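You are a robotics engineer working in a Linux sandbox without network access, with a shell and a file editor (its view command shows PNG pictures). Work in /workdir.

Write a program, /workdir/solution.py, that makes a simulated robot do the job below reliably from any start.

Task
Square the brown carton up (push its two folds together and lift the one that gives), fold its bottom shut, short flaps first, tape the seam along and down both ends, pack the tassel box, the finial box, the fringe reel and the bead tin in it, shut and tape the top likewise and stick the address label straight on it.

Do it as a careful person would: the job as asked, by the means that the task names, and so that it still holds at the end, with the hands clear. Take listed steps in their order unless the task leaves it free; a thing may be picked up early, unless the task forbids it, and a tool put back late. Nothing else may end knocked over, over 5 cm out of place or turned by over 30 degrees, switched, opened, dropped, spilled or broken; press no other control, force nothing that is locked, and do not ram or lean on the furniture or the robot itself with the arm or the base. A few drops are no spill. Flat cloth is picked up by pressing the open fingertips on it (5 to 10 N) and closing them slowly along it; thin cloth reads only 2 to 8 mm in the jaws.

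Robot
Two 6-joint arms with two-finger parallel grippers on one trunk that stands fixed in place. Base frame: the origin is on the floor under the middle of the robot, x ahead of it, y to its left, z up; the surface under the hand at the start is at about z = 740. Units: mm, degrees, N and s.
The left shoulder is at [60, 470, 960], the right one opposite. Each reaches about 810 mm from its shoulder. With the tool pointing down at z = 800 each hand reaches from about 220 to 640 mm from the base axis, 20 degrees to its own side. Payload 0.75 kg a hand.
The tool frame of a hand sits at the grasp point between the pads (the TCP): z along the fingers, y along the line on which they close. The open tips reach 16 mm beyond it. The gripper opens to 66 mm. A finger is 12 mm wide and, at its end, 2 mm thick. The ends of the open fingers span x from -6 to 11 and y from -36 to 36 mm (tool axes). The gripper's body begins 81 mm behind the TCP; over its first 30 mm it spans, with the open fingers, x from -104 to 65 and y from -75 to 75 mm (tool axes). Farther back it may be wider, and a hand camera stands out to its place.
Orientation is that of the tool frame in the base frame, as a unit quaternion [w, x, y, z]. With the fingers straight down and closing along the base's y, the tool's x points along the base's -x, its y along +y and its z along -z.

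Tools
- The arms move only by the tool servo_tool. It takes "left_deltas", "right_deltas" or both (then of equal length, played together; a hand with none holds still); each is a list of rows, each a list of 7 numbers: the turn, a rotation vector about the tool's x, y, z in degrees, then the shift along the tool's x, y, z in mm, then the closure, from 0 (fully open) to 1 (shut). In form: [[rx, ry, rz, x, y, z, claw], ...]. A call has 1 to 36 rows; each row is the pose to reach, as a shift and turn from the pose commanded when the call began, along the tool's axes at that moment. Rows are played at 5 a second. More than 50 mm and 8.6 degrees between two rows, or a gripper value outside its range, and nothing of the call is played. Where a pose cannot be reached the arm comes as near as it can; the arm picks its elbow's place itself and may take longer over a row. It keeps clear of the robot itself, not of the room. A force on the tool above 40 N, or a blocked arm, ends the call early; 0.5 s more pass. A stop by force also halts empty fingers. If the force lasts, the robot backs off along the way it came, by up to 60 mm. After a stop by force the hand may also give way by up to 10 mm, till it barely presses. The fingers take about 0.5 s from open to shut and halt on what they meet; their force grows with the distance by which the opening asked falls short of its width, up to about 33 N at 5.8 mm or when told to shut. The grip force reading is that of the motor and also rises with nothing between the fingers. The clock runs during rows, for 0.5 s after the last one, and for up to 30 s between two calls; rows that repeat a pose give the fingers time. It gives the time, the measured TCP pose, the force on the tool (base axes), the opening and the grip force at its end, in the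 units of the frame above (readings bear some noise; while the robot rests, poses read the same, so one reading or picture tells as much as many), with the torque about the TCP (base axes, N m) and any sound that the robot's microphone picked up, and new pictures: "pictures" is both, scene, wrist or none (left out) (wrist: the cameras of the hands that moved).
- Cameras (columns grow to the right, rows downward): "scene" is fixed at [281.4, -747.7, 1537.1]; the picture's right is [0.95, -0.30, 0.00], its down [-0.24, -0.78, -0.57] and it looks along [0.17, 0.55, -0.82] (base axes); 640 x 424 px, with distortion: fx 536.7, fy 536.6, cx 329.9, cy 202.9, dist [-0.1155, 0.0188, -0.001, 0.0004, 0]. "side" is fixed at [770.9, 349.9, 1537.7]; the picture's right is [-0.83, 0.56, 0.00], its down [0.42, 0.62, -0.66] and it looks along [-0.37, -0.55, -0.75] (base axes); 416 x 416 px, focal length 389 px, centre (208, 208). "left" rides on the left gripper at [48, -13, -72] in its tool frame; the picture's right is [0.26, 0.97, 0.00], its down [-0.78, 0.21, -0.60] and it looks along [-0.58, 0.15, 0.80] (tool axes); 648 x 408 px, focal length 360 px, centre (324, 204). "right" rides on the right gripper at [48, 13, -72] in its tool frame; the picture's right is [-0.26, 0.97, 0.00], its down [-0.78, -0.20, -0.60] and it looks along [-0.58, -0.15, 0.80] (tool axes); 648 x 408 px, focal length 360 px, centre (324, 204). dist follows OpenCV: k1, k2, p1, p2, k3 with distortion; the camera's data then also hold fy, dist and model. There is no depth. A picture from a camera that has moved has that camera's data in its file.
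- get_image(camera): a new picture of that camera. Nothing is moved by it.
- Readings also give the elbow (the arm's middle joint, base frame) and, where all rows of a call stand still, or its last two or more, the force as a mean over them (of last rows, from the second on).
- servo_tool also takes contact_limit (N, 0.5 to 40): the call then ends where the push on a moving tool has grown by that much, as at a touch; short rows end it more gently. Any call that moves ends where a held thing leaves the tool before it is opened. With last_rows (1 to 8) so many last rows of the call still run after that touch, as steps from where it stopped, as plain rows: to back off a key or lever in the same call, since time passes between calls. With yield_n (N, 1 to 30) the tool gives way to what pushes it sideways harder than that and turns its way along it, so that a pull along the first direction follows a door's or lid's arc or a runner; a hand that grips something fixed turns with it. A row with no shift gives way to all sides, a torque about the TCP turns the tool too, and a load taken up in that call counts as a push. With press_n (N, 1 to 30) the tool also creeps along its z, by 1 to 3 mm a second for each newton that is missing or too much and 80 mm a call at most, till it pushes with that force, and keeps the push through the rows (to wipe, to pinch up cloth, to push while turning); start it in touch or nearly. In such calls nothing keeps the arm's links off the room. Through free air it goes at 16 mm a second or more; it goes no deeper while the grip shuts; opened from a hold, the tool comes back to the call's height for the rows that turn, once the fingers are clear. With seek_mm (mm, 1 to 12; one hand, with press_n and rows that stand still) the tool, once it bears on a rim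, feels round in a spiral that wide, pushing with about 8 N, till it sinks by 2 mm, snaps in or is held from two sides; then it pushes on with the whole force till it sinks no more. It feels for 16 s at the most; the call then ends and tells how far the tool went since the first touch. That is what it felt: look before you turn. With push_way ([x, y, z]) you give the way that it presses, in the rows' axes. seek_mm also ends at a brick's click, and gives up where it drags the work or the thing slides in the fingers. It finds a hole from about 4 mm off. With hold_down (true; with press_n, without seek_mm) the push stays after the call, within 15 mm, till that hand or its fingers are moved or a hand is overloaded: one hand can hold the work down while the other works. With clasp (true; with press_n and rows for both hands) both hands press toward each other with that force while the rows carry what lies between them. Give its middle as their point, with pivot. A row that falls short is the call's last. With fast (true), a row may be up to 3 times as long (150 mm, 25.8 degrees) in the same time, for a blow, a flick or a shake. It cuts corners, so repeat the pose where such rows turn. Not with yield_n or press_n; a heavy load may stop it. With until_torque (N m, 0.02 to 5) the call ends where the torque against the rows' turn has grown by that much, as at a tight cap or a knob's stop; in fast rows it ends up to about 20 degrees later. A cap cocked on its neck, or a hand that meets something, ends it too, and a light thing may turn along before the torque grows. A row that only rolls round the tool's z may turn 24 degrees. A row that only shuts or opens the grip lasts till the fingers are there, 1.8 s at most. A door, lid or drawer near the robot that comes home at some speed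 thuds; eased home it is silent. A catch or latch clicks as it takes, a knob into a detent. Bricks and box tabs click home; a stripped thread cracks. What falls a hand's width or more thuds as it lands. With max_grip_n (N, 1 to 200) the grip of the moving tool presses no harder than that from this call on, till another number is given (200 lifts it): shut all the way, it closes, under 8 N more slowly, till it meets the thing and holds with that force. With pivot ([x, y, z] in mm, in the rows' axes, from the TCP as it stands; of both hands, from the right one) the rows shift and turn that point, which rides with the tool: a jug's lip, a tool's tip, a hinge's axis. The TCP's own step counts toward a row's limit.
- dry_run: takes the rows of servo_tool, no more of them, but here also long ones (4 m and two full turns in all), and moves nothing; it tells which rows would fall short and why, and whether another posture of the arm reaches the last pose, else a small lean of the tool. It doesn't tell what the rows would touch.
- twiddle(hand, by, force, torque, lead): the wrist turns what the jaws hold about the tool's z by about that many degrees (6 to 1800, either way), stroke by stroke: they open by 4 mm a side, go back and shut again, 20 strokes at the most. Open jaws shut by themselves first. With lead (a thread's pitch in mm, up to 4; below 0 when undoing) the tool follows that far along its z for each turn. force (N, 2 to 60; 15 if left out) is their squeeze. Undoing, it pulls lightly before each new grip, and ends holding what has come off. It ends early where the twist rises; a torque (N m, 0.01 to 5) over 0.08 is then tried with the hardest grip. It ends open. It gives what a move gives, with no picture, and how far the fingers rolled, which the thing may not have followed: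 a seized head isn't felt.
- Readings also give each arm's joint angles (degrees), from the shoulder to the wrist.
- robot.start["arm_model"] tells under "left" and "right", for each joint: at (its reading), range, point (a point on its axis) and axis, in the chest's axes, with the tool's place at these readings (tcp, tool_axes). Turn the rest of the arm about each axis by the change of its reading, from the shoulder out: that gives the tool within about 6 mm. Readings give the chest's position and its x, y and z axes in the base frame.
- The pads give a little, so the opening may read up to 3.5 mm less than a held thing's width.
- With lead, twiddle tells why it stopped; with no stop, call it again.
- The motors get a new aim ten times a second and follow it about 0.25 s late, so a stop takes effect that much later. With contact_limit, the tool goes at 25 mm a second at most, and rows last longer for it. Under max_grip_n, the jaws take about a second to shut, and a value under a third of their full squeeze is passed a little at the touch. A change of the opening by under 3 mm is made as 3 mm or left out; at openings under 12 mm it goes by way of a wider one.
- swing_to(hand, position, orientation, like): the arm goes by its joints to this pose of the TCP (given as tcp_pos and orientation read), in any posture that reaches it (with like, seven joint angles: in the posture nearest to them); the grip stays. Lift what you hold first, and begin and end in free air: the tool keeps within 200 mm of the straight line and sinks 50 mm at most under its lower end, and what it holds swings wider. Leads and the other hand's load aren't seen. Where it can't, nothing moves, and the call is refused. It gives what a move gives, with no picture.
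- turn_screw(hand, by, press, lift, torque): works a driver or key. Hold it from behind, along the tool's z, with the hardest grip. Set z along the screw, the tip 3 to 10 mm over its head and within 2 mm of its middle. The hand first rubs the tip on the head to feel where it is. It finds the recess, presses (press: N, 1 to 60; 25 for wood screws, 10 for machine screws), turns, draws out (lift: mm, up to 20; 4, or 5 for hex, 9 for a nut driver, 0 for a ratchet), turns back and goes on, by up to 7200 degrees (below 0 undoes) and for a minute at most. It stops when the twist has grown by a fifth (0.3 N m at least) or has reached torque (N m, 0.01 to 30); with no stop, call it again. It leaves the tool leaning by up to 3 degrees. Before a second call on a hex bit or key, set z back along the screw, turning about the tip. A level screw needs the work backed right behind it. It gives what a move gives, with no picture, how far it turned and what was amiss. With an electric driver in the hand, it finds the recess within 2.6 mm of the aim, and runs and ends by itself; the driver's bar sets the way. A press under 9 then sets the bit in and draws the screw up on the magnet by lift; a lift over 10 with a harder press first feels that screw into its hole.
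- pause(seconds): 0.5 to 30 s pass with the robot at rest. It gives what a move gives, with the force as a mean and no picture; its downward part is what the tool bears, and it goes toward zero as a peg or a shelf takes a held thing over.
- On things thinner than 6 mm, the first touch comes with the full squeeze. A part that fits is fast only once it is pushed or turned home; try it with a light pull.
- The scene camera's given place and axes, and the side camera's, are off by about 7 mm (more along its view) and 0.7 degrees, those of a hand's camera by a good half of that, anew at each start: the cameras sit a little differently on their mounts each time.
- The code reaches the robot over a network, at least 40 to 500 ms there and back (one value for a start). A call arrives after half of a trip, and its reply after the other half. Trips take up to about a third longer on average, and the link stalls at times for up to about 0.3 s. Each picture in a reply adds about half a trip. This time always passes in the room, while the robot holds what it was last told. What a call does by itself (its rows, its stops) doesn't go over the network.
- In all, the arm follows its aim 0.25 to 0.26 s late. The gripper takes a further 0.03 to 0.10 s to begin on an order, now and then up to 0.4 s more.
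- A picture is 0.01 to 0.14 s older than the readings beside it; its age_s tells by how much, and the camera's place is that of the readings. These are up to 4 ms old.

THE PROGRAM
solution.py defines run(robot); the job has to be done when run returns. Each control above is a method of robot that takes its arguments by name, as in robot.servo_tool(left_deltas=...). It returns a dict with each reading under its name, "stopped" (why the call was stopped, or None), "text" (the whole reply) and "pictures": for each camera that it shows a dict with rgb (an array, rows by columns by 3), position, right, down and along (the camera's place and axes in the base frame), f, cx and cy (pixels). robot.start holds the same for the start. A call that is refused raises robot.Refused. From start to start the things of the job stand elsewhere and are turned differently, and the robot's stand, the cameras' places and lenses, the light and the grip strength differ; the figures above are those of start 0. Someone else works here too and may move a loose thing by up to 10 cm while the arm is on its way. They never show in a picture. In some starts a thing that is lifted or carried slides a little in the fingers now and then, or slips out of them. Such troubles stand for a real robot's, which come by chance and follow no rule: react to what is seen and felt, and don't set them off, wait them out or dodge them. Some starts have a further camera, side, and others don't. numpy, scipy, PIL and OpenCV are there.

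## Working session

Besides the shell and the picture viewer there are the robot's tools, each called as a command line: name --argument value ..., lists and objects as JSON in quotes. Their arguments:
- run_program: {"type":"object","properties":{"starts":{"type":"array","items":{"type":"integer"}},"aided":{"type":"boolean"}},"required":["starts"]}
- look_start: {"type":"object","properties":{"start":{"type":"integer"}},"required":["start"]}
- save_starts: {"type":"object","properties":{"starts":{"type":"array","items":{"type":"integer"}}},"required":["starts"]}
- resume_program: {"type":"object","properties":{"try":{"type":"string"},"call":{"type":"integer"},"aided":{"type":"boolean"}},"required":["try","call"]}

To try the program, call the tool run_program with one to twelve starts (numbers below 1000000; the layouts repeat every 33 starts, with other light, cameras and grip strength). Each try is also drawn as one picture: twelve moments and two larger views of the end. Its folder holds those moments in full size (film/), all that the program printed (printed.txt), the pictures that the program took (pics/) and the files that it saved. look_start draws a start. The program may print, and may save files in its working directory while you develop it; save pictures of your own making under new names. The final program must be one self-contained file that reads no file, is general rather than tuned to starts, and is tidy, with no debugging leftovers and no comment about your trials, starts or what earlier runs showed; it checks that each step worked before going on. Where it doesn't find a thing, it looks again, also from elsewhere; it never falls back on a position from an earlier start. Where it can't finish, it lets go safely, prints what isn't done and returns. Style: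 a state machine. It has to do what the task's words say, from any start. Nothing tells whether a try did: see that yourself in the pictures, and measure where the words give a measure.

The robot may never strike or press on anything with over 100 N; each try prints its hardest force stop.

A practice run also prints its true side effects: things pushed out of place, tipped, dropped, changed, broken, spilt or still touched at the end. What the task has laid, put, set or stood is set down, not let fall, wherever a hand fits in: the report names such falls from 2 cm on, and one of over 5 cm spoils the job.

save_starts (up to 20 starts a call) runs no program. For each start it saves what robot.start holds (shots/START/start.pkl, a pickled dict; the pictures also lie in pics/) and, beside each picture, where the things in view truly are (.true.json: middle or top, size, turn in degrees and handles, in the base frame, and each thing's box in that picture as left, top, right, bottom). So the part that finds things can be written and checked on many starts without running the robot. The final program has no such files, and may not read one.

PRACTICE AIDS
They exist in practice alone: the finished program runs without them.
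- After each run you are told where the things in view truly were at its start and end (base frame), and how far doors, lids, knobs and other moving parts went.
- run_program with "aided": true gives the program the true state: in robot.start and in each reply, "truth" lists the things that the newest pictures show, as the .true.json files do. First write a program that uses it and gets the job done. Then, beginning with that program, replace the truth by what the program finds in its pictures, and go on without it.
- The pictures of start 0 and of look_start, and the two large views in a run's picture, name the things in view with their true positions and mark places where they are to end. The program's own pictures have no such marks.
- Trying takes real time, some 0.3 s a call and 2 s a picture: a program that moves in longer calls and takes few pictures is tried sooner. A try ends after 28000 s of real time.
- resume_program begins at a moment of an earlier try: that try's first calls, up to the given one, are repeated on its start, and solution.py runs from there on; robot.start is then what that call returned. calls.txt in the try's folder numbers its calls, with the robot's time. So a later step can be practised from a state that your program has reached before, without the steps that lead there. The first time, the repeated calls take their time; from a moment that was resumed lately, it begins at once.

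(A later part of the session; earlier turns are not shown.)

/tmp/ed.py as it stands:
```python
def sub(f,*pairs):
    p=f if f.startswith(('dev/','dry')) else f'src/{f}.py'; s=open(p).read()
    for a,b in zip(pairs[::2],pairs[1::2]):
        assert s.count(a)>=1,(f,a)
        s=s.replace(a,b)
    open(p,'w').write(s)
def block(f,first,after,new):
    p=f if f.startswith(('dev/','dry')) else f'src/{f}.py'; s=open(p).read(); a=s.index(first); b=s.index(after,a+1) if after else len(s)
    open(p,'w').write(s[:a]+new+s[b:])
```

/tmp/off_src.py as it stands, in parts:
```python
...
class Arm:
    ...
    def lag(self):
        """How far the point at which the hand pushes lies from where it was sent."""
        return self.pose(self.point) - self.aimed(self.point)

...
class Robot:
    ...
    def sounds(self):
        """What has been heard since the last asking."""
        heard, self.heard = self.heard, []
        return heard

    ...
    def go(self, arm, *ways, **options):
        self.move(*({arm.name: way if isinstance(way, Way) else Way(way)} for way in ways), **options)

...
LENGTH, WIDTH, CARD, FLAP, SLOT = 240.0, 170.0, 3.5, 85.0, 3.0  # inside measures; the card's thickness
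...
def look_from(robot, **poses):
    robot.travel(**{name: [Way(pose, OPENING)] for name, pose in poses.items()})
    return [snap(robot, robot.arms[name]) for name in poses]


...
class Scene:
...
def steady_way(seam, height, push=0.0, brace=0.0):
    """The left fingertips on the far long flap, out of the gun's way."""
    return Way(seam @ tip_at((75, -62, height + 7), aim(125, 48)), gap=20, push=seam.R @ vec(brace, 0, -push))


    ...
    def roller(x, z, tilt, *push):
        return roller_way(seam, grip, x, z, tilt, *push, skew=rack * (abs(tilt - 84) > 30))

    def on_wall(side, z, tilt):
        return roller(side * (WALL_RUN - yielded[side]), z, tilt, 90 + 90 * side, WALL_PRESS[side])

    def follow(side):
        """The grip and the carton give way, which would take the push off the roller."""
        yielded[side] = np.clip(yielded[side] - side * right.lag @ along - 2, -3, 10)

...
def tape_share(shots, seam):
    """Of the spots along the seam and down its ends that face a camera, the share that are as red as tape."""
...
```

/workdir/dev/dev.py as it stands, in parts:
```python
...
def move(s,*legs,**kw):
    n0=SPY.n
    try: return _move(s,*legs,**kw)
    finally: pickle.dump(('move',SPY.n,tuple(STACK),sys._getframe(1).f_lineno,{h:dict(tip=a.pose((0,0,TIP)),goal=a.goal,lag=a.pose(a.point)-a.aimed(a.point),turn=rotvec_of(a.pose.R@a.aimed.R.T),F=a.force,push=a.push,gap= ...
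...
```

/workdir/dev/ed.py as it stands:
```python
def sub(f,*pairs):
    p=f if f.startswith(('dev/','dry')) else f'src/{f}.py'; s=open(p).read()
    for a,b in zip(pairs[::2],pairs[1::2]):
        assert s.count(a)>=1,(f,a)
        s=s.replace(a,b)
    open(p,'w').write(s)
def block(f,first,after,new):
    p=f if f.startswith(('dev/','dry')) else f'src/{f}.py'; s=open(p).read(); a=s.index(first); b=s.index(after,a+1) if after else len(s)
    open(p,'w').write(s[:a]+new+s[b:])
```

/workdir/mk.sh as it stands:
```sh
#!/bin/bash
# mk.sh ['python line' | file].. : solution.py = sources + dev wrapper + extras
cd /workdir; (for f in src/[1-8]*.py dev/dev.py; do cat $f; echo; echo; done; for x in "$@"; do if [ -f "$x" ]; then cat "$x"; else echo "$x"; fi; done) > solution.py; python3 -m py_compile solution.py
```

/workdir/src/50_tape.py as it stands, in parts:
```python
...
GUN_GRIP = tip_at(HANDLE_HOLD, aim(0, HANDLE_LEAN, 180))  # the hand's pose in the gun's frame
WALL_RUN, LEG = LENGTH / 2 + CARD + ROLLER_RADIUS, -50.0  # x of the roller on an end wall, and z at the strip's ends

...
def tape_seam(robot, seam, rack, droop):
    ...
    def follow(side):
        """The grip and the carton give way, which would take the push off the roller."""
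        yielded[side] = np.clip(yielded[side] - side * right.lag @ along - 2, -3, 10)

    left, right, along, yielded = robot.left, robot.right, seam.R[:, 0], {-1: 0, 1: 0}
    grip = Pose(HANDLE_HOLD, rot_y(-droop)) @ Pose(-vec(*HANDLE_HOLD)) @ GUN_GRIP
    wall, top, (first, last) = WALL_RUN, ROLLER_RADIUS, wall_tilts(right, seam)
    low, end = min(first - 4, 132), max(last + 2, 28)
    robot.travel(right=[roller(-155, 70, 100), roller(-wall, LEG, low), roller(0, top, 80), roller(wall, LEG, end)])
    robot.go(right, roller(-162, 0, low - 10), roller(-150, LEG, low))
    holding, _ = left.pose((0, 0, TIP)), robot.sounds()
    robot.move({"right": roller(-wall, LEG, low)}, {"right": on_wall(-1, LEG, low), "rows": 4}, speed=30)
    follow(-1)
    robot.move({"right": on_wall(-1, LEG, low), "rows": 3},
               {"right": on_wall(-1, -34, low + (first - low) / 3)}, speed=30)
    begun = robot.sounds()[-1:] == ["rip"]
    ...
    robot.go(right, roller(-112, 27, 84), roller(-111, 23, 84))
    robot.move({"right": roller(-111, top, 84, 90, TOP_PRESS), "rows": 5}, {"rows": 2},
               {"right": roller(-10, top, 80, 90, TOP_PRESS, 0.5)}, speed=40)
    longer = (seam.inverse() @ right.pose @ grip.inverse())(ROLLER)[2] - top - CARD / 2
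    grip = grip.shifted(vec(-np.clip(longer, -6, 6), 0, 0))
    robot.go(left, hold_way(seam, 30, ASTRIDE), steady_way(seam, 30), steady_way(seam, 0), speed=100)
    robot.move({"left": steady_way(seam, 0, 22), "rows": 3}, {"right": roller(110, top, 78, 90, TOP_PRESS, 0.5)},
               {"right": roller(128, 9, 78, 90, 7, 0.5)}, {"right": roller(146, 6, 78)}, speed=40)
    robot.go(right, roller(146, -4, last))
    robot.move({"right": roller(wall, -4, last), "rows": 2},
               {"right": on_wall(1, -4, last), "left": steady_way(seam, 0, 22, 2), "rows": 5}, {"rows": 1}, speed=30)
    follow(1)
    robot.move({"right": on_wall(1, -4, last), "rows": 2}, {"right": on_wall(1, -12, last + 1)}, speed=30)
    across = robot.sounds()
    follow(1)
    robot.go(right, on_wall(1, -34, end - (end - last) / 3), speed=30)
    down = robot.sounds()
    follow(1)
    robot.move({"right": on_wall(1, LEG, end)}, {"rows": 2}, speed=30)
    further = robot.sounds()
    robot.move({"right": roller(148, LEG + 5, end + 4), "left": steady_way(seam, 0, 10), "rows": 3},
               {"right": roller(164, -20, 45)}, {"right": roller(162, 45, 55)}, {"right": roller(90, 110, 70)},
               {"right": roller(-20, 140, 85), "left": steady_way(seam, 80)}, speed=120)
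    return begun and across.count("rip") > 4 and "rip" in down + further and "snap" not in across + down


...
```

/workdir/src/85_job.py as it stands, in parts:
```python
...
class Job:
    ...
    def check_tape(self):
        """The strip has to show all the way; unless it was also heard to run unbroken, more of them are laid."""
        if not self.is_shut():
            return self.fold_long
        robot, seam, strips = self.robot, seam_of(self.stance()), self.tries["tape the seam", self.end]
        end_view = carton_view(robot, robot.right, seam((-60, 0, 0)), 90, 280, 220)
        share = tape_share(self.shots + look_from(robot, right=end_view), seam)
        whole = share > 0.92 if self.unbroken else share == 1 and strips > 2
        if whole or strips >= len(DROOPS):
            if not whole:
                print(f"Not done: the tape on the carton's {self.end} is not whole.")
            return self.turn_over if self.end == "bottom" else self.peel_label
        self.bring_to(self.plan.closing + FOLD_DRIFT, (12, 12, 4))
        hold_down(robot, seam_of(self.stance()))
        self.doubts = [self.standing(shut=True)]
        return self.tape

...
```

```bash
cd /workdir && cp -r src /tmp/src_084 && python3 - <<'E'
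exec(open('dev/ed.py').read())
sub('50_tape','''        yielded[side] = np.clip(yielded[side] - side * right.lag @ along - 2, -3, 10)

''','''        yielded[side] = np.clip(yielded[side] - side * right.lag @ along - 2, -3, 10)

    def gets_round_edge(z):
        """The roller meets the left end at z; if that is too high, it rides up on the wall's upper edge."""
        yielded[1] = 0
        robot.go(right, roller(146, z, last))
        robot.move({"right": roller(wall, z, last), "rows": 2},
                   {"right": on_wall(1, z, last), "left": steady_way(seam, 0, 22, 2), "rows": 5}, {"rows": 1}, speed=30)
        follow(1)
        robot.move({"right": on_wall(1, z, last), "rows": 2}, {"right": on_wall(1, z - 8, last + 1)}, speed=30)
        return right.lag[2] < RIDING

''','''    robot.go(right, roller(146, -4, last))
    robot.move({"right": roller(wall, -4, last), "rows": 2},
               {"right": on_wall(1, -4, last), "left": steady_way(seam, 0, 22, 2), "rows": 5}, {"rows": 1}, speed=30)
    follow(1)
    robot.move({"right": on_wall(1, -4, last), "rows": 2}, {"right": on_wall(1, -12, last + 1)}, speed=30)
    across = robot.sounds()
''','''    under_edge = np.clip(longer, -6, 0) - 5
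    if not gets_round_edge(under_edge):
        robot.go(right, roller(146, 6, last), speed=40)
        gets_round_edge(under_edge - 8)
    across = robot.sounds()
''','''    further = robot.sounds()
''','''    further, arrived = robot.sounds(), right.lag[2] < RIDING
''','''    return begun and across.count("rip") > 4 and''','''    return begun and arrived and across.count("rip") > 4 and''',
'''WALL_RUN, LEG = LENGTH''','''RIDING = 9.0  # mm by which the roller lags upward if an edge holds it up
WALL_RUN, LEG = LENGTH''')
sub('85_job','''        share = tape_share(self.shots + look_from(robot, right=end_view), seam)
        whole = share > 0.92 if self.unbroken else share == 1 and strips > 2
''','''        share = tape_share(self.shots + look_from(robot, right=end_view), seam)
        whole = share == 1 and (self.unbroken or strips > 2)
''')
E
python3 dev/wrap.py; awk 'length>120' src/*.py
: > dev/resume.txt; ./mk.sh "CFG['peek']=False"; cat dev/dev.py | head -120; timeout 300 python3 dry.py 0 2>&1 | tail -5
```

```text
# ---------------------------------------------------------------- dev wrapper (not part of the final program)
import pickle, glob, sys, traceback, builtins, time as _time
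np.set_printoptions(precision=1,suppress=True,linewidth=200)
LOG=open('log.txt','a',buffering=1); REC=open('moves.pkl','ab',buffering=0)
def print(*a): builtins.print(f'[{SPY.n}]',*a,file=LOG)
TN={'label':'address label','carton':'brown carton','tape gun':'red tape gun',**{g:g for g in GOODS}}
STACK=[]; CFG=dict(fallback=False,stop=None,peek=True,calls=650,real=6000); T0=_time.time()
class Spy:
    def __init__(s,r): s.r=r; s.start=r.start; s.Refused=r.Refused; s.n=s.moved=0; s.t=0; s.truth={}; s.when={}; s.see(r.start)
    def see(s,r):
        s.t=r.get('time',s.t)
        if r.get('pictures'):
            T={t['name']:t for t in r.get('truth',[])}; I=T.get('brown carton inside')
            if I and 'brown carton' not in T:
                x,y,z=I['top']; h=heading(I['yaw']+90)
                for z0,k,zf,tilt in ((828.5,45,742,0),(748,86.75,792,90),(921,-86.75,876,90)):
                    if abs(z-z0)<2.6: T['brown carton']=dict(centre=[x+k*h[0],y+k*h[1],zf],yaw=I['yaw'],tilt=tilt)
            for n,t in T.items(): s.truth[n]=t; s.when[n]=s.n
    def __getattr__(s,k):
        def f(**kw):
            s.n+=1
            if s.n>CFG['calls'] or _time.time()-T0>CFG['real']: print('LIMIT'); raise Stop
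            try: r=getattr(s.r,k)(**kw)
            except s.Refused as e: print('   REFUSED',k,str(e)[:200]); raise
            s.see(r); s.last=r
            if k!='get_image': s.moved=s.n
            ex=[l for l in r['text'].split('\n') if not l.startswith(('time','left_','right_','chest','right joints','left joints','stops so far','taken'))]
            if ex: print('   !',STACK[-1:],[e[:150] for e in ex])
            return r
        return f
    def fresh(s): return {n:t for n,t in s.truth.items() if s.when.get(n,1e9)>=s.moved}
def keyed(fn):
    f=globals()[fn]
    def g(*a):
        l=f(*a); l.key=(fn,*a); return l
    globals()[fn]=g
keyed('lying_look'); keyed('sheet_look'); keyed('standing_look')
for _n,_l in LOOKS.items(): _l.key=('LOOKS',_n)
def look_of(k): return LOOKS[k[1]] if k[0]=='LOOKS' else globals()[k[0]](*k[1:])
class Pk(pickle.Pickler):
    def persistent_id(s,o):
        if isinstance(o,Look): return ('look',o.key)
        if isinstance(o,Spy): return ('spy',)
        if isinstance(o,Shot): return ('none',)
        if isinstance(o,type) and globals().get(o.__name__) is o and o.__module__==Pose.__module__: return ('cls',o.__name__)
class Unpk(pickle.Unpickler):
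    def persistent_load(s,k): return look_of(k[1]) if k[0]=='look' else SPY if k[0]=='spy' else None if k[0]=='none' else globals()[k[1]]
def true_carton(T):
    "(kind, x, y, yaw, wall, upper flaps by name)"
    F=T.get('brown carton')
    if not F: return None
    now={''.join(w[0] for w in n[13:].replace(' flap','').split()):t['now'] for n,t in T.items() if 'now' in t and n.startswith('brown')}
    wall=now.get('lw',now.get('rw',90)); yaw=wrap(F['yaw']+180-90)+90
    if F['tilt']<20: return 'lying',*F['centre'][:2],yaw,wall,now
    if abs(F['tilt']-90)>15: return 'tilted',*F['centre'][:2],yaw,wall,now
    end='bottom' if F['centre'][2]>835 else 'top'; c,s=cos_sin(wall)
    p=on_table(*F['centre'][:2],yaw)((-c*85,(s*85+1.75)*(1 if end=='top' else -1),0))
    return end,*p[:2].round(1).tolist(),yaw,wall,now
def say_carton(T):
    c=true_carton(T)
    return '? '+str(T.get('brown carton left wall',{}).get('now')) if not c else f'{c[0]} {c[1]:.0f} {c[2]:.0f} {c[3]:.0f} z{T["brown carton"]["centre"][2]:.0f} t{T["brown carton"]["tilt"]} '+' '.join(f'{k}={v:.0f}' for k,v in sorted(c[5].items()) if k not in('bw','rw'))
def true_thing(name,T):
    if name=='carton':
        c=true_carton(T)
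        if not c or c[0]=='tilted': return None
        if c[0]=='lying': t=Thing(lying_look(c[4],1),*c[1:4]); return t
        e=c[0][0]; f=[c[5].get(k+e,45) for k in 'flbr']; t=Thing(standing_look(c[0],(f[1]+f[3])/2,f[0],f[2]),*c[1:4]); return t
    u=T.get(TN[name])
    return u and Thing(LOOKS[name],*u['centre'][:2],wrap(u['yaw']+90*(name=='label')) if len(LOOKS[name].yaws)>1 else 0)
def off_truth(name,thing,T):
    u=true_thing(name,T)
    if not u or not thing: return u,None
    d=thing.values[:3]-u.values[:3]-(T.get('gauge') or {}).get('d',0); d[2]=wrap(d[2],180 if 'box' in name else 360)
    return u,d
_snap=snap
def snap(robot,arm):
    shot=_snap(robot,arm); shot.n=SPY.n; o=robot.other(arm); p=dict(SPY.last['pictures'][arm.name]); p.pop('rgb')
    pickle.dump(('shot',SPY.n,arm.name,arm.read,arm.errors.copy(),p,o.balls(o.read),SPY.fresh()),REC); return shot
_see=Scene.see
def see(s,name,shots,looks=None):
    exp=s[name].values.copy() if name in s.things else None; t0=_time.process_time()
    pickle.dump(('see',SPY.n,name,[h.n for h in shots],[l.key for l in looks or [LOOKS[name]]],exp,{n:(t.look.key,t.values.copy()) for n,t in s.things.items() if n!=name}),REC)
    ok=_see(s,name,shots,looks); T=SPY.fresh(); u,d=off_truth(name,s[name] if ok else None,T)
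    print(f'   see {name}',s[name].values if ok else 'NOT FOUND','off',d,f'cpu{_time.process_time()-t0:.1f}',say_carton(T) if name=='carton' else '')
    if u and (d is None or np.abs(d).max()>9 or len(u.values)!=len(s[name].values)):
        print('   VISION FAIL',name,u.values)
        if CFG['fallback']: s.note(name,u); return True
    return ok
Scene.see=see
_calibrate=calibrate
def calibrate(shots,arms):
    t0=_time.process_time(); seen=_calibrate(shots,arms)
    print(f'   calibrated cpu{_time.process_time()-t0:.0f}',{n:off_truth(n,t,SPY.truth)[1] for n,t in seen.items()}); pickle.dump({**{TN[n]:dict(centre=list(t.values[:2]),yaw=t.values[2]-{'carton':180,'label':90}.get(n,0)) for n,t in seen.items()},**SPY.truth},open('truth0.pkl','wb'))
    if 'brown carton' in SPY.truth: SPY.truth['gauge']=dict(d=off_truth('carton',seen['carton'],SPY.truth)[1])
    return seen
_move=Robot.move
def move(s,*legs,**kw):
    n0=SPY.n
    try: return _move(s,*legs,**kw)
    finally: pickle.dump(('move',SPY.n,tuple(STACK),sys._getframe(1).f_lineno,{h:dict(tip=a.pose((0,0,TIP)),goal=a.goal,lag=a.pose(a.point)-a.aimed(a.point),turn=rotvec_of(a.pose.R@a.aimed.R.T),F=a.force,push=a.push,gap=a.gap,q=a.read) for h,a in s.arms.items()}),REC)
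Robot.move=move
def peek(tag):
    if CFG['peek']:
        for c in ('scene','side'):
            if c in SPY.start.get('pictures',{}) or CFG.get('side'): SPY.get_image(camera=c)
        print(f'   after {tag}:',say_carton(SPY.fresh()))
def traced(owner,fn,look=False):
    f=getattr(owner,fn) if owner else globals()[fn]
    def g(*a,**k):
        STACK.append(fn)
        try: return f(*a,**k)
        finally:
            STACK.pop()
            if look: peek(fn)
    setattr(owner,fn,g) if owner else globals().__setitem__(fn,g)
for _f in 'drag_carton start_folds square_carton turn_carton slide_carton fold_short_flaps fold_long_flaps tape_seam stow take_label stick_label'.split(): traced(None,_f,True)
def with_shot(fn,opening):
    f=globals()[fn]
    def g(robot,*a):
        r=f(robot,*a)
#0  709s 250c cpu20 open [ 370. -200.   96.] E [ 382. -152.] turn [ 378. -170.] [('fini', 'l', 15, 320, 178), ('tass', 'l', 15, 515, 175), ('frin', 'l', 15, 410, 262), ('drag', 370, -200, 96)]
```

run_program --starts '[85,49,67,108,109,110,111,112,113,114,115,116]'

```text
start 85: the program ran to its end; ended at 780 s after 327 calls; force stops 0; side effects: none; picture: runs/085_start85/film.png
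truly, at the start (base frame, mm): brown carton middle [414.0, -144.0, 742.0], turned -70.0 degrees; tassel box middle [308.0, 151.0, 755.0], turned 73.0 degrees; brown carton inside top [372.0, -159.0, 828.0], turned -70.0 degrees; finial box middle [297.0, 273.0, 757.0], turned 95.0 degrees; fringe reel middle [405.0, 111.0, 759.0], turned 97.0 degrees; bead tin middle [457.0, 207.0, 757.0], turned -106.0 degrees; address label middle [568.0, 132.0, 815.0], turned -108.0 degrees; brown carton left bottom flap middle [318.0, -141.0, 749.0], turned to 0.0 degrees (shut 90.0, open 0.0); brown carton left wall middle [402.0, -111.0, 749.0], turned to 2.0 degrees (shut 90.0, open 0.0); brown carton front bottom flap middle [326.0, -176.0, 742.0], turned to 0.0 degrees (shut 90.0, open 0.0); brown carton left top flap middle [487.0, -80.0, 749.0], turned to 0.0 degrees (shut 90.0, open 0.0); brown carton front top flap middle [503.0, -112.0, 742.0], turned to 0.0 degrees (shut 90.0, open 0.0); brown carton back bottom flap middle [384.0, -335.0, 752.0], turned to 0.0 degrees (shut 90.0, open 0.0); brown carton back wall middle [472.0, -303.0, 752.0], turned to 178.0 degrees (shut 90.0, open 0.0); brown carton right bottom flap middle [400.0, -367.0, 745.0], turned to -0.0 degrees (shut 90.0, open 0.0); brown carton right wall middle [485.0, -336.0, 745.0], turned to 2.0 degrees (shut 90.0, open 0.0)
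truly, at the end (base frame, mm): brown carton middle [448.0, -102.0, 792.0], turned -44.0 degrees; tassel box middle [417.0, -131.0, 762.0], turned 135.0 degrees; brown carton inside top [387.0, -165.0, 748.0], turned -44.0 degrees; finial box middle [363.0, -191.0, 763.0], turned 136.0 degrees; fringe reel middle [417.0, -127.0, 796.0], turned 150.0 degrees; bead tin middle [359.0, -190.0, 797.0], turned -120.0 degrees; address label middle [405.0, -128.0, 845.0], turned -134.0 degrees; red tape gun middle [442.0, -533.0, 769.0], turned 4.0 degrees; brown carton right top flap middle [443.0, -217.0, 839.0], turned to 90.2 degrees (shut 90.0, open 0.0); brown carton back top flap middle [354.0, -194.0, 843.0], turned to 90.3 degrees (shut 90.0, open 0.0); brown carton back wall middle [324.0, -225.0, 792.0], turned to 88.8 degrees (shut 90.0, open 0.0); brown carton right wall middle [474.0, -248.0, 792.0], turned to 91.2 degrees (shut 90.0, open 0.0); brown carton front top flap middle [418.0, -133.0, 843.0], turned to 90.3 degrees (shut 90.0, open 0.0); label feeder middle [593.0, 124.0, 777.0], turned -108.0 degrees; brown carton right bottom flap middle [443.0, -217.0, 745.0], turned to 89.7 degrees (shut 90.0, open 0.0); brown carton left top flap middle [329.0, -109.0, 838.0], turned to 91.5 degrees (shut 90.0, open 0.0)
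truly, parts that move: brown carton left bottom flap turns from 90 (shut) to 0 (open) degrees: 0 at the start, 0 to 167.3 on the way, 89.7 at the end; brown carton left wall turns from 90 (shut) to 0 (open) degrees: 2 at the start, 2 to 135 on the way, 91.2 at the end; brown carton front bottom flap turns from 90 (shut) to 0 (open) degrees: 0 at the start, 0 to 90.3 on the way, 90 at the end; brown carton left top flap turns from 90 (shut) to 0 (open) degrees: 0 at the start, 0 to 167.8 on the way, 91.5 at the end; brown carton front top flap turns from 90 (shut) to 0 (open) degrees: 0 at the start, 0 to 90.3 on the way, 90.3 at the end; brown carton back bottom flap turns from 90 (shut) to 0 (open) degrees: 0 at the start, 0 to 90.3 on the way, 90 at the end; brown carton back wall turns from 90 (shut) to 0 (open) degrees: 178 at the start, 45 to 178 on the way, 88.8 at the end; brown carton right bottom flap turns from 90 (shut) to 0 (open) degrees: -0 at the start, -0 to 158.5 on the way, 89.7 at the end

start 49: the program ran to its end; ended at 849 s after 353 calls; force stops 0; side effects: none; picture: runs/085_start49/film.png
truly, at the start (base frame, mm): brown carton middle [361.0, -197.0, 742.0], turned -76.0 degrees; tassel box middle [317.0, 7.0, 755.0], turned 57.0 degrees; brown carton inside top [318.0, -208.0, 828.0], turned -76.0 degrees; finial box middle [318.0, 140.0, 757.0], turned -17.0 degrees; fringe reel middle [426.0, 39.0, 759.0], turned -143.0 degrees; bead tin middle [419.0, 237.0, 757.0], turned -19.0 degrees; address label middle [559.0, 98.0, 815.0], turned -79.0 degrees; brown carton left wall middle [353.0, -163.0, 749.0], turned to 2.0 degrees (shut 90.0, open 0.0); brown carton left bottom flap middle [265.0, -185.0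, 749.0], turned to 0.0 degrees (shut 90.0, open 0.0); brown carton front bottom flap middle [270.0, -220.0, 742.0], turned to 0.0 degrees (shut 90.0, open 0.0); label feeder middle [584.0, 103.0, 777.0], turned -79.0 degrees; brown carton back wall middle [402.0, -362.0, 752.0], turned to 178.0 degrees (shut 90.0, open 0.0); brown carton left top flap middle [440.0, -141.0, 749.0], turned to 0.0 degrees (shut 90.0, open 0.0); brown carton front top flap middle [452.0, -175.0, 742.0], turned to 0.0 degrees (shut 90.0, open 0.0); brown carton back bottom flap middle [311.0, -385.0, 752.0], turned to 0.0 degrees (shut 90.0, open 0.0); brown carton back top flap middle [493.0, -339.0, 752.0], turned to 0.0 degrees (shut 90.0, open 0.0)
truly, at the end (base frame, mm): brown carton middle [453.0, -99.0, 792.0], turned -45.0 degrees; tassel box middle [421.0, -131.0, 762.0], turned 131.0 degrees; brown carton inside top [391.0, -160.0, 748.0], turned -45.0 degrees; finial box middle [363.0, -191.0, 763.0], turned -44.0 degrees; fringe reel middle [425.0, -128.0, 796.0], turned -146.0 degrees; bead tin middle [363.0, -185.0, 797.0], turned -18.0 degrees; address label middle [410.0, -123.0, 845.0], turned -135.0 degrees; brown carton right top flap middle [446.0, -214.0, 839.0], turned to 90.0 degrees (shut 90.0, open 0.0); brown carton back top flap middle [358.0, -188.0, 843.0], turned to 90.3 degrees (shut 90.0, open 0.0); brown carton back wall middle [327.0, -219.0, 792.0], turned to 88.7 degrees (shut 90.0, open 0.0); brown carton right wall middle [476.0, -245.0, 792.0], turned to 91.3 degrees (shut 90.0, open 0.0); red tape gun middle [503.0, -593.0, 769.0], turned 7.0 degrees; brown carton front top flap middle [422.0, -130.0, 843.0], turned to 90.3 degrees (shut 90.0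, open 0.0); label feeder middle [584.0, 103.0, 777.0], turned -79.0 degrees; brown carton left top flap middle [334.0, -104.0, 838.0], turned to 91.4 degrees (shut 90.0, open 0.0); brown carton right bottom flap middle [446.0, -214.0, 745.0], turned to 89.7 degrees (shut 90.0, open 0.0)
truly, parts that move: brown carton left wall turns from 90 (shut) to 0 (open) degrees: 2 at the start, 2 to 135 on the way, 91.3 at the end; brown carton left bottom flap turns from 90 (shut) to 0 (open) degrees: 0 at the start, 0 to 167.5 on the way, 89.7 at the end; brown carton front bottom flap turns from 90 (shut) to 0 (open) degrees: 0 at the start, 0 to 90.3 on the way, 90 at the end; brown carton back wall turns from 90 (shut) to 0 (open) degrees: 178 at the start, 45 to 178 on the way, 88.7 at the end; brown carton left top flap turns from 90 (shut) to 0 (open) degrees: 0 at the start, 0 to 167.2 on the way, 91.4 at the end; brown carton front top flap turns from 90 (shut) to 0 (open) degrees: 0 at the start, 0 to 90.3 on the way, 90.3 at the end; brown carton back bottom flap turns from 90 (shut) to 0 (open) degrees: 0 at the start, 0 to 90.3 on the way, 90 at the end; brown carton back top flap turns from 90 (shut) to 0 (open) degrees: 0 at the start, -2.9 to 90.3 on the way, 90.3 at the end

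start 67: the program ran to its end; ended at 880 s after 362 calls; force stops 0; side effects: none; picture: runs/085_start67/film.png
truly, at the start (base frame, mm): brown carton middle [485.0, -115.0, 742.0], turned -90.0 degrees; tassel box middle [329.0, 63.0, 755.0], turned 105.0 degrees; brown carton inside top [440.0, -115.0, 828.0], turned -90.0 degrees; finial box middle [423.0, 146.0, 757.0], turned -171.0 degrees; fringe reel middle [537.0, 74.0, 759.0], turned 151.0 degrees; bead tin middle [382.0, 258.0, 757.0], turned -120.0 degrees; address label middle [531.0, 193.0, 815.0], turned -78.0 degrees; brown carton left bottom flap middle [395.0, -80.0, 749.0], turned to 0.0 degrees (shut 90.0, open 0.0); brown carton front bottom flap middle [391.0, -115.0, 742.0], turned to 0.0 degrees (shut 90.0, open 0.0); brown carton left wall middle [485.0, -80.0, 749.0], turned to 2.0 degrees (shut 90.0, open 0.0); brown carton back bottom flap middle [391.0, -285.0, 752.0], turned to 0.0 degrees (shut 90.0, open 0.0); label feeder middle [556.0, 198.0, 777.0], turned -78.0 degrees; brown carton right bottom flap middle [395.0, -320.0, 745.0], turned to -0.0 degrees (shut 90.0, open 0.0); brown carton back wall middle [485.0, -285.0, 752.0], turned to 178.0 degrees (shut 90.0, open 0.0); brown carton left top flap middle [575.0, -80.0, 749.0], turned to 0.0 degrees (shut 90.0, open 0.0); brown carton front top flap middle [579.0, -115.0, 742.0], turned to 0.0 degrees (shut 90.0, open 0.0)
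truly, at the end (base frame, mm): brown carton middle [450.0, -96.0, 792.0], turned -42.0 degrees; tassel box middle [423.0, -127.0, 762.0], turned 131.0 degrees; brown carton inside top [392.0, -160.0, 748.0], turned -42.0 degrees; finial box middle [366.0, -186.0, 763.0], turned 138.0 degrees; fringe reel middle [420.0, -123.0, 796.0], turned 85.0 degrees; bead tin middle [361.0, -185.0, 797.0], turned -105.0 degrees; address label middle [406.0, -123.0, 845.0], turned -133.0 degrees; brown carton right top flap middle [449.0, -211.0, 839.0], turned to 90.0 degrees (shut 90.0, open 0.0); brown carton back top flap middle [359.0, -190.0, 843.0], turned to 90.3 degrees (shut 90.0, open 0.0); label feeder middle [556.0, 198.0, 777.0], turned -78.0 degrees; brown carton back wall middle [330.0, -222.0, 792.0], turned to 88.5 degrees (shut 90.0, open 0.0); brown carton right wall middle [480.0, -241.0, 792.0], turned to 91.5 degrees (shut 90.0, open 0.0); red tape gun middle [571.0, -474.0, 769.0], turned 4.0 degrees; brown carton front top flap middle [421.0, -128.0, 843.0], turned to 90.3 degrees (shut 90.0, open 0.0); brown carton left top flap middle [331.0, -107.0, 838.0], turned to 91.5 degrees (shut 90.0, open 0.0); brown carton back bottom flap middle [359.0, -190.0, 742.0], turned to 90.0 degrees (shut 90.0, open 0.0)
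truly, parts that move: brown carton left bottom flap turns from 90 (shut) to 0 (open) degrees: 0 at the start, 0 to 167.3 on the way, 89.7 at the end; brown carton front bottom flap turns from 90 (shut) to 0 (open) degrees: 0 at the start, 0 to 90.3 on the way, 90 at the end; brown carton left wall turns from 90 (shut) to 0 (open) degrees: 2 at the start, 2 to 135 on the way, 91.5 at the end; brown carton back bottom flap turns from 90 (shut) to 0 (open) degrees: 0 at the start, 0 to 90.3 on the way, 90 at the end; brown carton right bottom flap turns from 90 (shut) to 0 (open) degrees: -0 at the start, -0 to 159.1 on the way, 89.7 at the end; brown carton back wall turns from 90 (shut) to 0 (open) degrees: 178 at the start, 45 to 178 on the way, 88.5 at the end; brown carton left top flap turns from 90 (shut) to 0 (open) degrees: 0 at the start, 0 to 167.3 on the way, 91.5 at the end; brown carton front top flap turns from 90 (shut) to 0 (open) degrees: 0 at the start, 0 to 90.3 on the way, 90.3 at the end

start 108: the program ran to its end; ended at 1052 s after 413 calls; force stops 0; side effects: none; picture: runs/085_start108/film.png
truly, at the start (base frame, mm): tassel box middle [414.0, -39.0, 755.0], turned 142.0 degrees; brown carton inside top [510.0, -288.0, 828.0], turned -81.0 degrees; finial box middle [413.0, 156.0, 757.0], turned -126.0 degrees; fringe reel middle [323.0, 133.0, 759.0], turned -106.0 degrees; bead tin middle [548.0, 14.0, 757.0], turned 92.0 degrees; address label middle [629.0, -56.0, 815.0], turned -92.0 degrees; brown carton left bottom flap middle [460.0, -260.0, 749.0], turned to 0.0 degrees (shut 90.0, open 0.0); brown carton front bottom flap middle [462.0, -296.0, 742.0], turned to 0.0 degrees (shut 90.0, open 0.0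); label feeder middle [655.0, -57.0, 777.0], turned -92.0 degrees; brown carton back bottom flap middle [487.0, -464.0, 752.0], turned to 0.0 degrees (shut 90.0, open 0.0); brown carton left wall middle [549.0, -247.0, 749.0], turned to 2.0 degrees (shut 90.0, open 0.0); brown carton right bottom flap middle [497.0, -498.0, 745.0], turned to -0.0 degrees (shut 90.0, open 0.0); brown carton back wall middle [580.0, -449.0, 752.0], turned to 178.0 degrees (shut 90.0, open 0.0); brown carton right wall middle [585.0, -484.0, 745.0], turned to 2.0 degrees (shut 90.0, open 0.0); brown carton left top flap middle [638.0, -233.0, 749.0], turned to 0.0 degrees (shut 90.0, open 0.0); brown carton front top flap middle [647.0, -267.0, 742.0], turned to 0.0 degrees (shut 90.0, open 0.0)
truly, at the end (base frame, mm): brown carton middle [453.0, -139.0, 792.0], turned -47.0 degrees; tassel box middle [414.0, -172.0, 762.0], turned 132.0 degrees; brown carton inside top [389.0, -197.0, 748.0], turned -47.0 degrees; finial box middle [361.0, -222.0, 763.0], turned -46.0 degrees; fringe reel middle [421.0, -163.0, 796.0], turned -113.0 degrees; bead tin middle [361.0, -218.0, 797.0], turned 88.0 degrees; address label middle [412.0, -158.0, 845.0], turned -137.0 degrees; brown carton right top flap middle [441.0, -252.0, 839.0], turned to 90.0 degrees (shut 90.0, open 0.0); brown carton back top flap middle [353.0, -223.0, 843.0], turned to 90.3 degrees (shut 90.0, open 0.0); brown carton right wall middle [470.0, -285.0, 792.0], turned to 91.7 degrees (shut 90.0, open 0.0); brown carton back wall middle [322.0, -252.0, 792.0], turned to 88.3 degrees (shut 90.0, open 0.0); brown carton front top flap middle [421.0, -168.0, 843.0], turned to 90.3 degrees (shut 90.0, open 0.0); pale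 spindle middle [510.0, 704.0, 791.0], turned -90.0 degrees; red tape gun middle [551.0, -688.0, 769.0], turned 21.0 degrees; bulb block middle [405.0, 730.0, 751.0], turned -90.0 degrees; brown carton left top flap middle [333.0, -138.0, 837.0], turned to 92.3 degrees (shut 90.0, open 0.0)
truly, parts that move: brown carton left bottom flap turns from 90 (shut) to 0 (open) degrees: 0 at the start, 0 to 167.3 on the way, 89.7 at the end; brown carton front bottom flap turns from 90 (shut) to 0 (open) degrees: 0 at the start, 0 to 90.3 on the way, 90 at the end; brown carton back bottom flap turns from 90 (shut) to 0 (open) degrees: 0 at the start, 0 to 90.3 on the way, 90 at the end; brown carton left wall turns from 90 (shut) to 0 (open) degrees: 2 at the start, 2 to 135 on the way, 91.7 at the end; brown carton right bottom flap turns from 90 (shut) to 0 (open) degrees: -0 at the start, -0 to 159 on the way, 89.7 at the end; brown carton back wall turns from 90 (shut) to 0 (open) degrees: 178 at the start, 45 to 178 on the way, 88.3 at the end; brown carton right wall turns from 90 (shut) to 0 (open) degrees: 2 at the start, 2 to 135 on the way, 91.7 at the end; brown carton left top flap turns from 90 (shut) to 0 (open) degrees: 0 at the start, -1.3 to 167.8 on the way, 92.3 at the end

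start 109: the program ran to its end; ended at 1004 s after 407 calls; force stops 0; side effects: none; picture: runs/085_start109/film.png
truly, at the start (base frame, mm): brown carton middle [485.0, -165.0, 742.0], turned -90.0 degrees; tassel box middle [346.0, 2.0, 755.0], turned -172.0 degrees; brown carton inside top [440.0, -165.0, 828.0], turned -90.0 degrees; finial box middle [375.0, 125.0, 757.0], turned 3.0 degrees; fringe reel middle [489.0, -3.0, 759.0], turned 93.0 degrees; bead tin middle [409.0, 202.0, 757.0], turned -25.0 degrees; address label middle [590.0, 80.0, 815.0], turned -90.0 degrees; brown carton front bottom flap middle [391.0, -165.0, 742.0], turned to 0.0 degrees (shut 90.0, open 0.0); brown carton left bottom flap middle [395.0, -130.0, 749.0], turned to 0.0 degrees (shut 90.0, open 0.0); brown carton back bottom flap middle [391.0, -335.0, 752.0], turned to 0.0 degrees (shut 90.0, open 0.0); brown carton right bottom flap middle [395.0, -370.0, 745.0], turned to -0.0 degrees (shut 90.0, open 0.0); brown carton left wall middle [485.0, -130.0, 749.0], turned to 2.0 degrees (shut 90.0, open 0.0); brown carton back wall middle [485.0, -335.0, 752.0], turned to 178.0 degrees (shut 90.0, open 0.0); label feeder middle [616.0, 80.0, 777.0], turned -90.0 degrees; brown carton right wall middle [485.0, -370.0, 745.0], turned to 2.0 degrees (shut 90.0, open 0.0); brown carton left top flap middle [575.0, -130.0, 749.0], turned to 0.0 degrees (shut 90.0, open 0.0)
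truly, at the end (base frame, mm): brown carton middle [451.0, -92.0, 792.0], turned -42.0 degrees; tassel box middle [418.0, -127.0, 762.0], turned 135.0 degrees; brown carton inside top [392.0, -156.0, 748.0], turned -42.0 degrees; finial box middle [367.0, -182.0, 763.0], turned -44.0 degrees; fringe reel middle [423.0, -118.0, 796.0], turned 94.0 degrees; bead tin middle [365.0, -178.0, 797.0], turned -38.0 degrees; address label middle [411.0, -116.0, 845.0], turned -132.0 degrees; brown carton right top flap middle [450.0, -207.0, 839.0], turned to 90.2 degrees (shut 90.0, open 0.0); brown carton back top flap middle [360.0, -186.0, 843.0], turned to 90.3 degrees (shut 90.0, open 0.0); brown carton back wall middle [331.0, -218.0, 792.0], turned to 88.7 degrees (shut 90.0, open 0.0); brown carton right wall middle [481.0, -237.0, 792.0], turned to 91.3 degrees (shut 90.0, open 0.0); red tape gun middle [510.0, -588.0, 769.0], turned 4.0 degrees; brown carton front top flap middle [422.0, -124.0, 843.0], turned to 90.3 degrees (shut 90.0, open 0.0); brown carton left top flap middle [332.0, -103.0, 838.0], turned to 91.8 degrees (shut 90.0, open 0.0); brown carton back bottom flap middle [360.0, -186.0, 742.0], turned to 90.0 degrees (shut 90.0, open 0.0)
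truly, parts that move: brown carton front bottom flap turns from 90 (shut) to 0 (open) degrees: 0 at the start, 0 to 90.3 on the way, 90 at the end; brown carton left bottom flap turns from 90 (shut) to 0 (open) degrees: 0 at the start, 0 to 167.1 on the way, 89.7 at the end; brown carton back bottom flap turns from 90 (shut) to 0 (open) degrees: 0 at the start, 0 to 90.3 on the way, 90 at the end; brown carton right bottom flap turns from 90 (shut) to 0 (open) degrees: -0 at the start, -0 to 158.8 on the way, 89.7 at the end; brown carton left wall turns from 90 (shut) to 0 (open) degrees: 2 at the start, 2 to 135 on the way, 91.3 at the end; brown carton back wall turns from 90 (shut) to 0 (open) degrees: 178 at the start, 45 to 178 on the way, 88.7 at the end; brown carton right wall turns from 90 (shut) to 0 (open) degrees: 2 at the start, 2 to 135 on the way, 91.3 at the end; brown carton left top flap turns from 90 (shut) to 0 (open) degrees: 0 at the start, 0 to 167.8 on the way, 91.8 at the end

start 110: the program ran to its end; ended at 959 s after 413 calls; force stops 0; side effects: none; picture: runs/085_start110/film.png
truly, at the start (base frame, mm): brown carton middle [362.0, -247.0, 742.0], turned -94.0 degrees; tassel box middle [318.0, 35.0, 755.0], turned -85.0 degrees; brown carton inside top [318.0, -245.0, 828.0], turned -94.0 degrees; finial box middle [367.0, 208.0, 757.0], turned 102.0 degrees; fringe reel middle [466.0, -31.0, 759.0], turned -88.0 degrees; bead tin middle [419.0, 108.0, 757.0], turned 124.0 degrees; address label middle [574.0, 25.0, 815.0], turned -71.0 degrees; brown carton back top flap middle [445.0, -423.0, 752.0], turned to 0.0 degrees (shut 90.0, open 0.0); brown carton back wall middle [352.0, -417.0, 752.0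], turned to 178.0 degrees (shut 90.0, open 0.0); brown carton right top flap middle [439.0, -458.0, 745.0], turned to -0.0 degrees (shut 90.0, open 0.0); brown carton front top flap middle [456.0, -253.0, 742.0], turned to 0.0 degrees (shut 90.0, open 0.0); brown carton right wall middle [349.0, -452.0, 745.0], turned to 2.0 degrees (shut 90.0, open 0.0); brown carton left top flap middle [454.0, -218.0, 749.0], turned to 0.0 degrees (shut 90.0, open 0.0); brown carton left wall middle [365.0, -212.0, 749.0], turned to 2.0 degrees (shut 90.0, open 0.0); brown carton back bottom flap middle [258.0, -411.0, 752.0], turned to 0.0 degrees (shut 90.0, open 0.0); brown carton right bottom flap middle [260.0, -446.0, 745.0], turned to -0.0 degrees (shut 90.0, open 0.0)
truly, at the end (base frame, mm): brown carton middle [448.0, -147.0, 792.0], turned -49.0 degrees; tassel box middle [414.0, -178.0, 762.0], turned -52.0 degrees; brown carton inside top [383.0, -204.0, 748.0], turned -49.0 degrees; finial box middle [355.0, -227.0, 763.0], turned 133.0 degrees; fringe reel middle [416.0, -174.0, 796.0], turned -91.0 degrees; bead tin middle [353.0, -229.0, 797.0], turned 119.0 degrees; address label middle [409.0, -168.0, 845.0], turned -138.0 degrees; brown carton right top flap middle [434.0, -261.0, 839.0], turned to 90.0 degrees (shut 90.0, open 0.0); brown carton back top flap middle [347.0, -229.0, 843.0], turned to 90.3 degrees (shut 90.0, open 0.0); brown carton right wall middle [461.0, -294.0, 792.0], turned to 91.3 degrees (shut 90.0, open 0.0); brown carton back wall middle [314.0, -258.0, 792.0], turned to 88.7 degrees (shut 90.0, open 0.0); brown carton front top flap middle [415.0, -175.0, 843.0], turned to 90.3 degrees (shut 90.0, open 0.0); red tape gun middle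 [551.0, -636.0, 769.0], turned -10.0 degrees; brown carton left top flap middle [329.0, -144.0, 838.0], turned to 91.4 degrees (shut 90.0, open 0.0)
truly, parts that move: brown carton back top flap turns from 90 (shut) to 0 (open) degrees: 0 at the start, -5.5 to 90.3 on the way, 90.3 at the end; brown carton back wall turns from 90 (shut) to 0 (open) degrees: 178 at the start, 45 to 178 on the way, 88.7 at the end; brown carton right top flap turns from 90 (shut) to 0 (open) degrees: -0 at the start, -0 to 159.1 on the way, 90 at the end; brown carton front top flap turns from 90 (shut) to 0 (open) degrees: 0 at the start, 0 to 90.3 on the way, 90.3 at the end; brown carton right wall turns from 90 (shut) to 0 (open) degrees: 2 at the start, 2 to 135 on the way, 91.3 at the end; brown carton left top flap turns from 90 (shut) to 0 (open) degrees: 0 at the start, 0 to 168 on the way, 91.4 at the end; brown carton left wall turns from 90 (shut) to 0 (open) degrees: 2 at the start, 2 to 135 on the way, 91.3 at the end; brown carton back bottom flap turns from 90 (shut) to 0 (open) degrees: 0 at the start, 0 to 90.3 on the way, 90 at the end

start 111: the program ran to its end; ended at 887 s after 365 calls; force stops 0; side effects: none; picture: runs/085_start111/film.png
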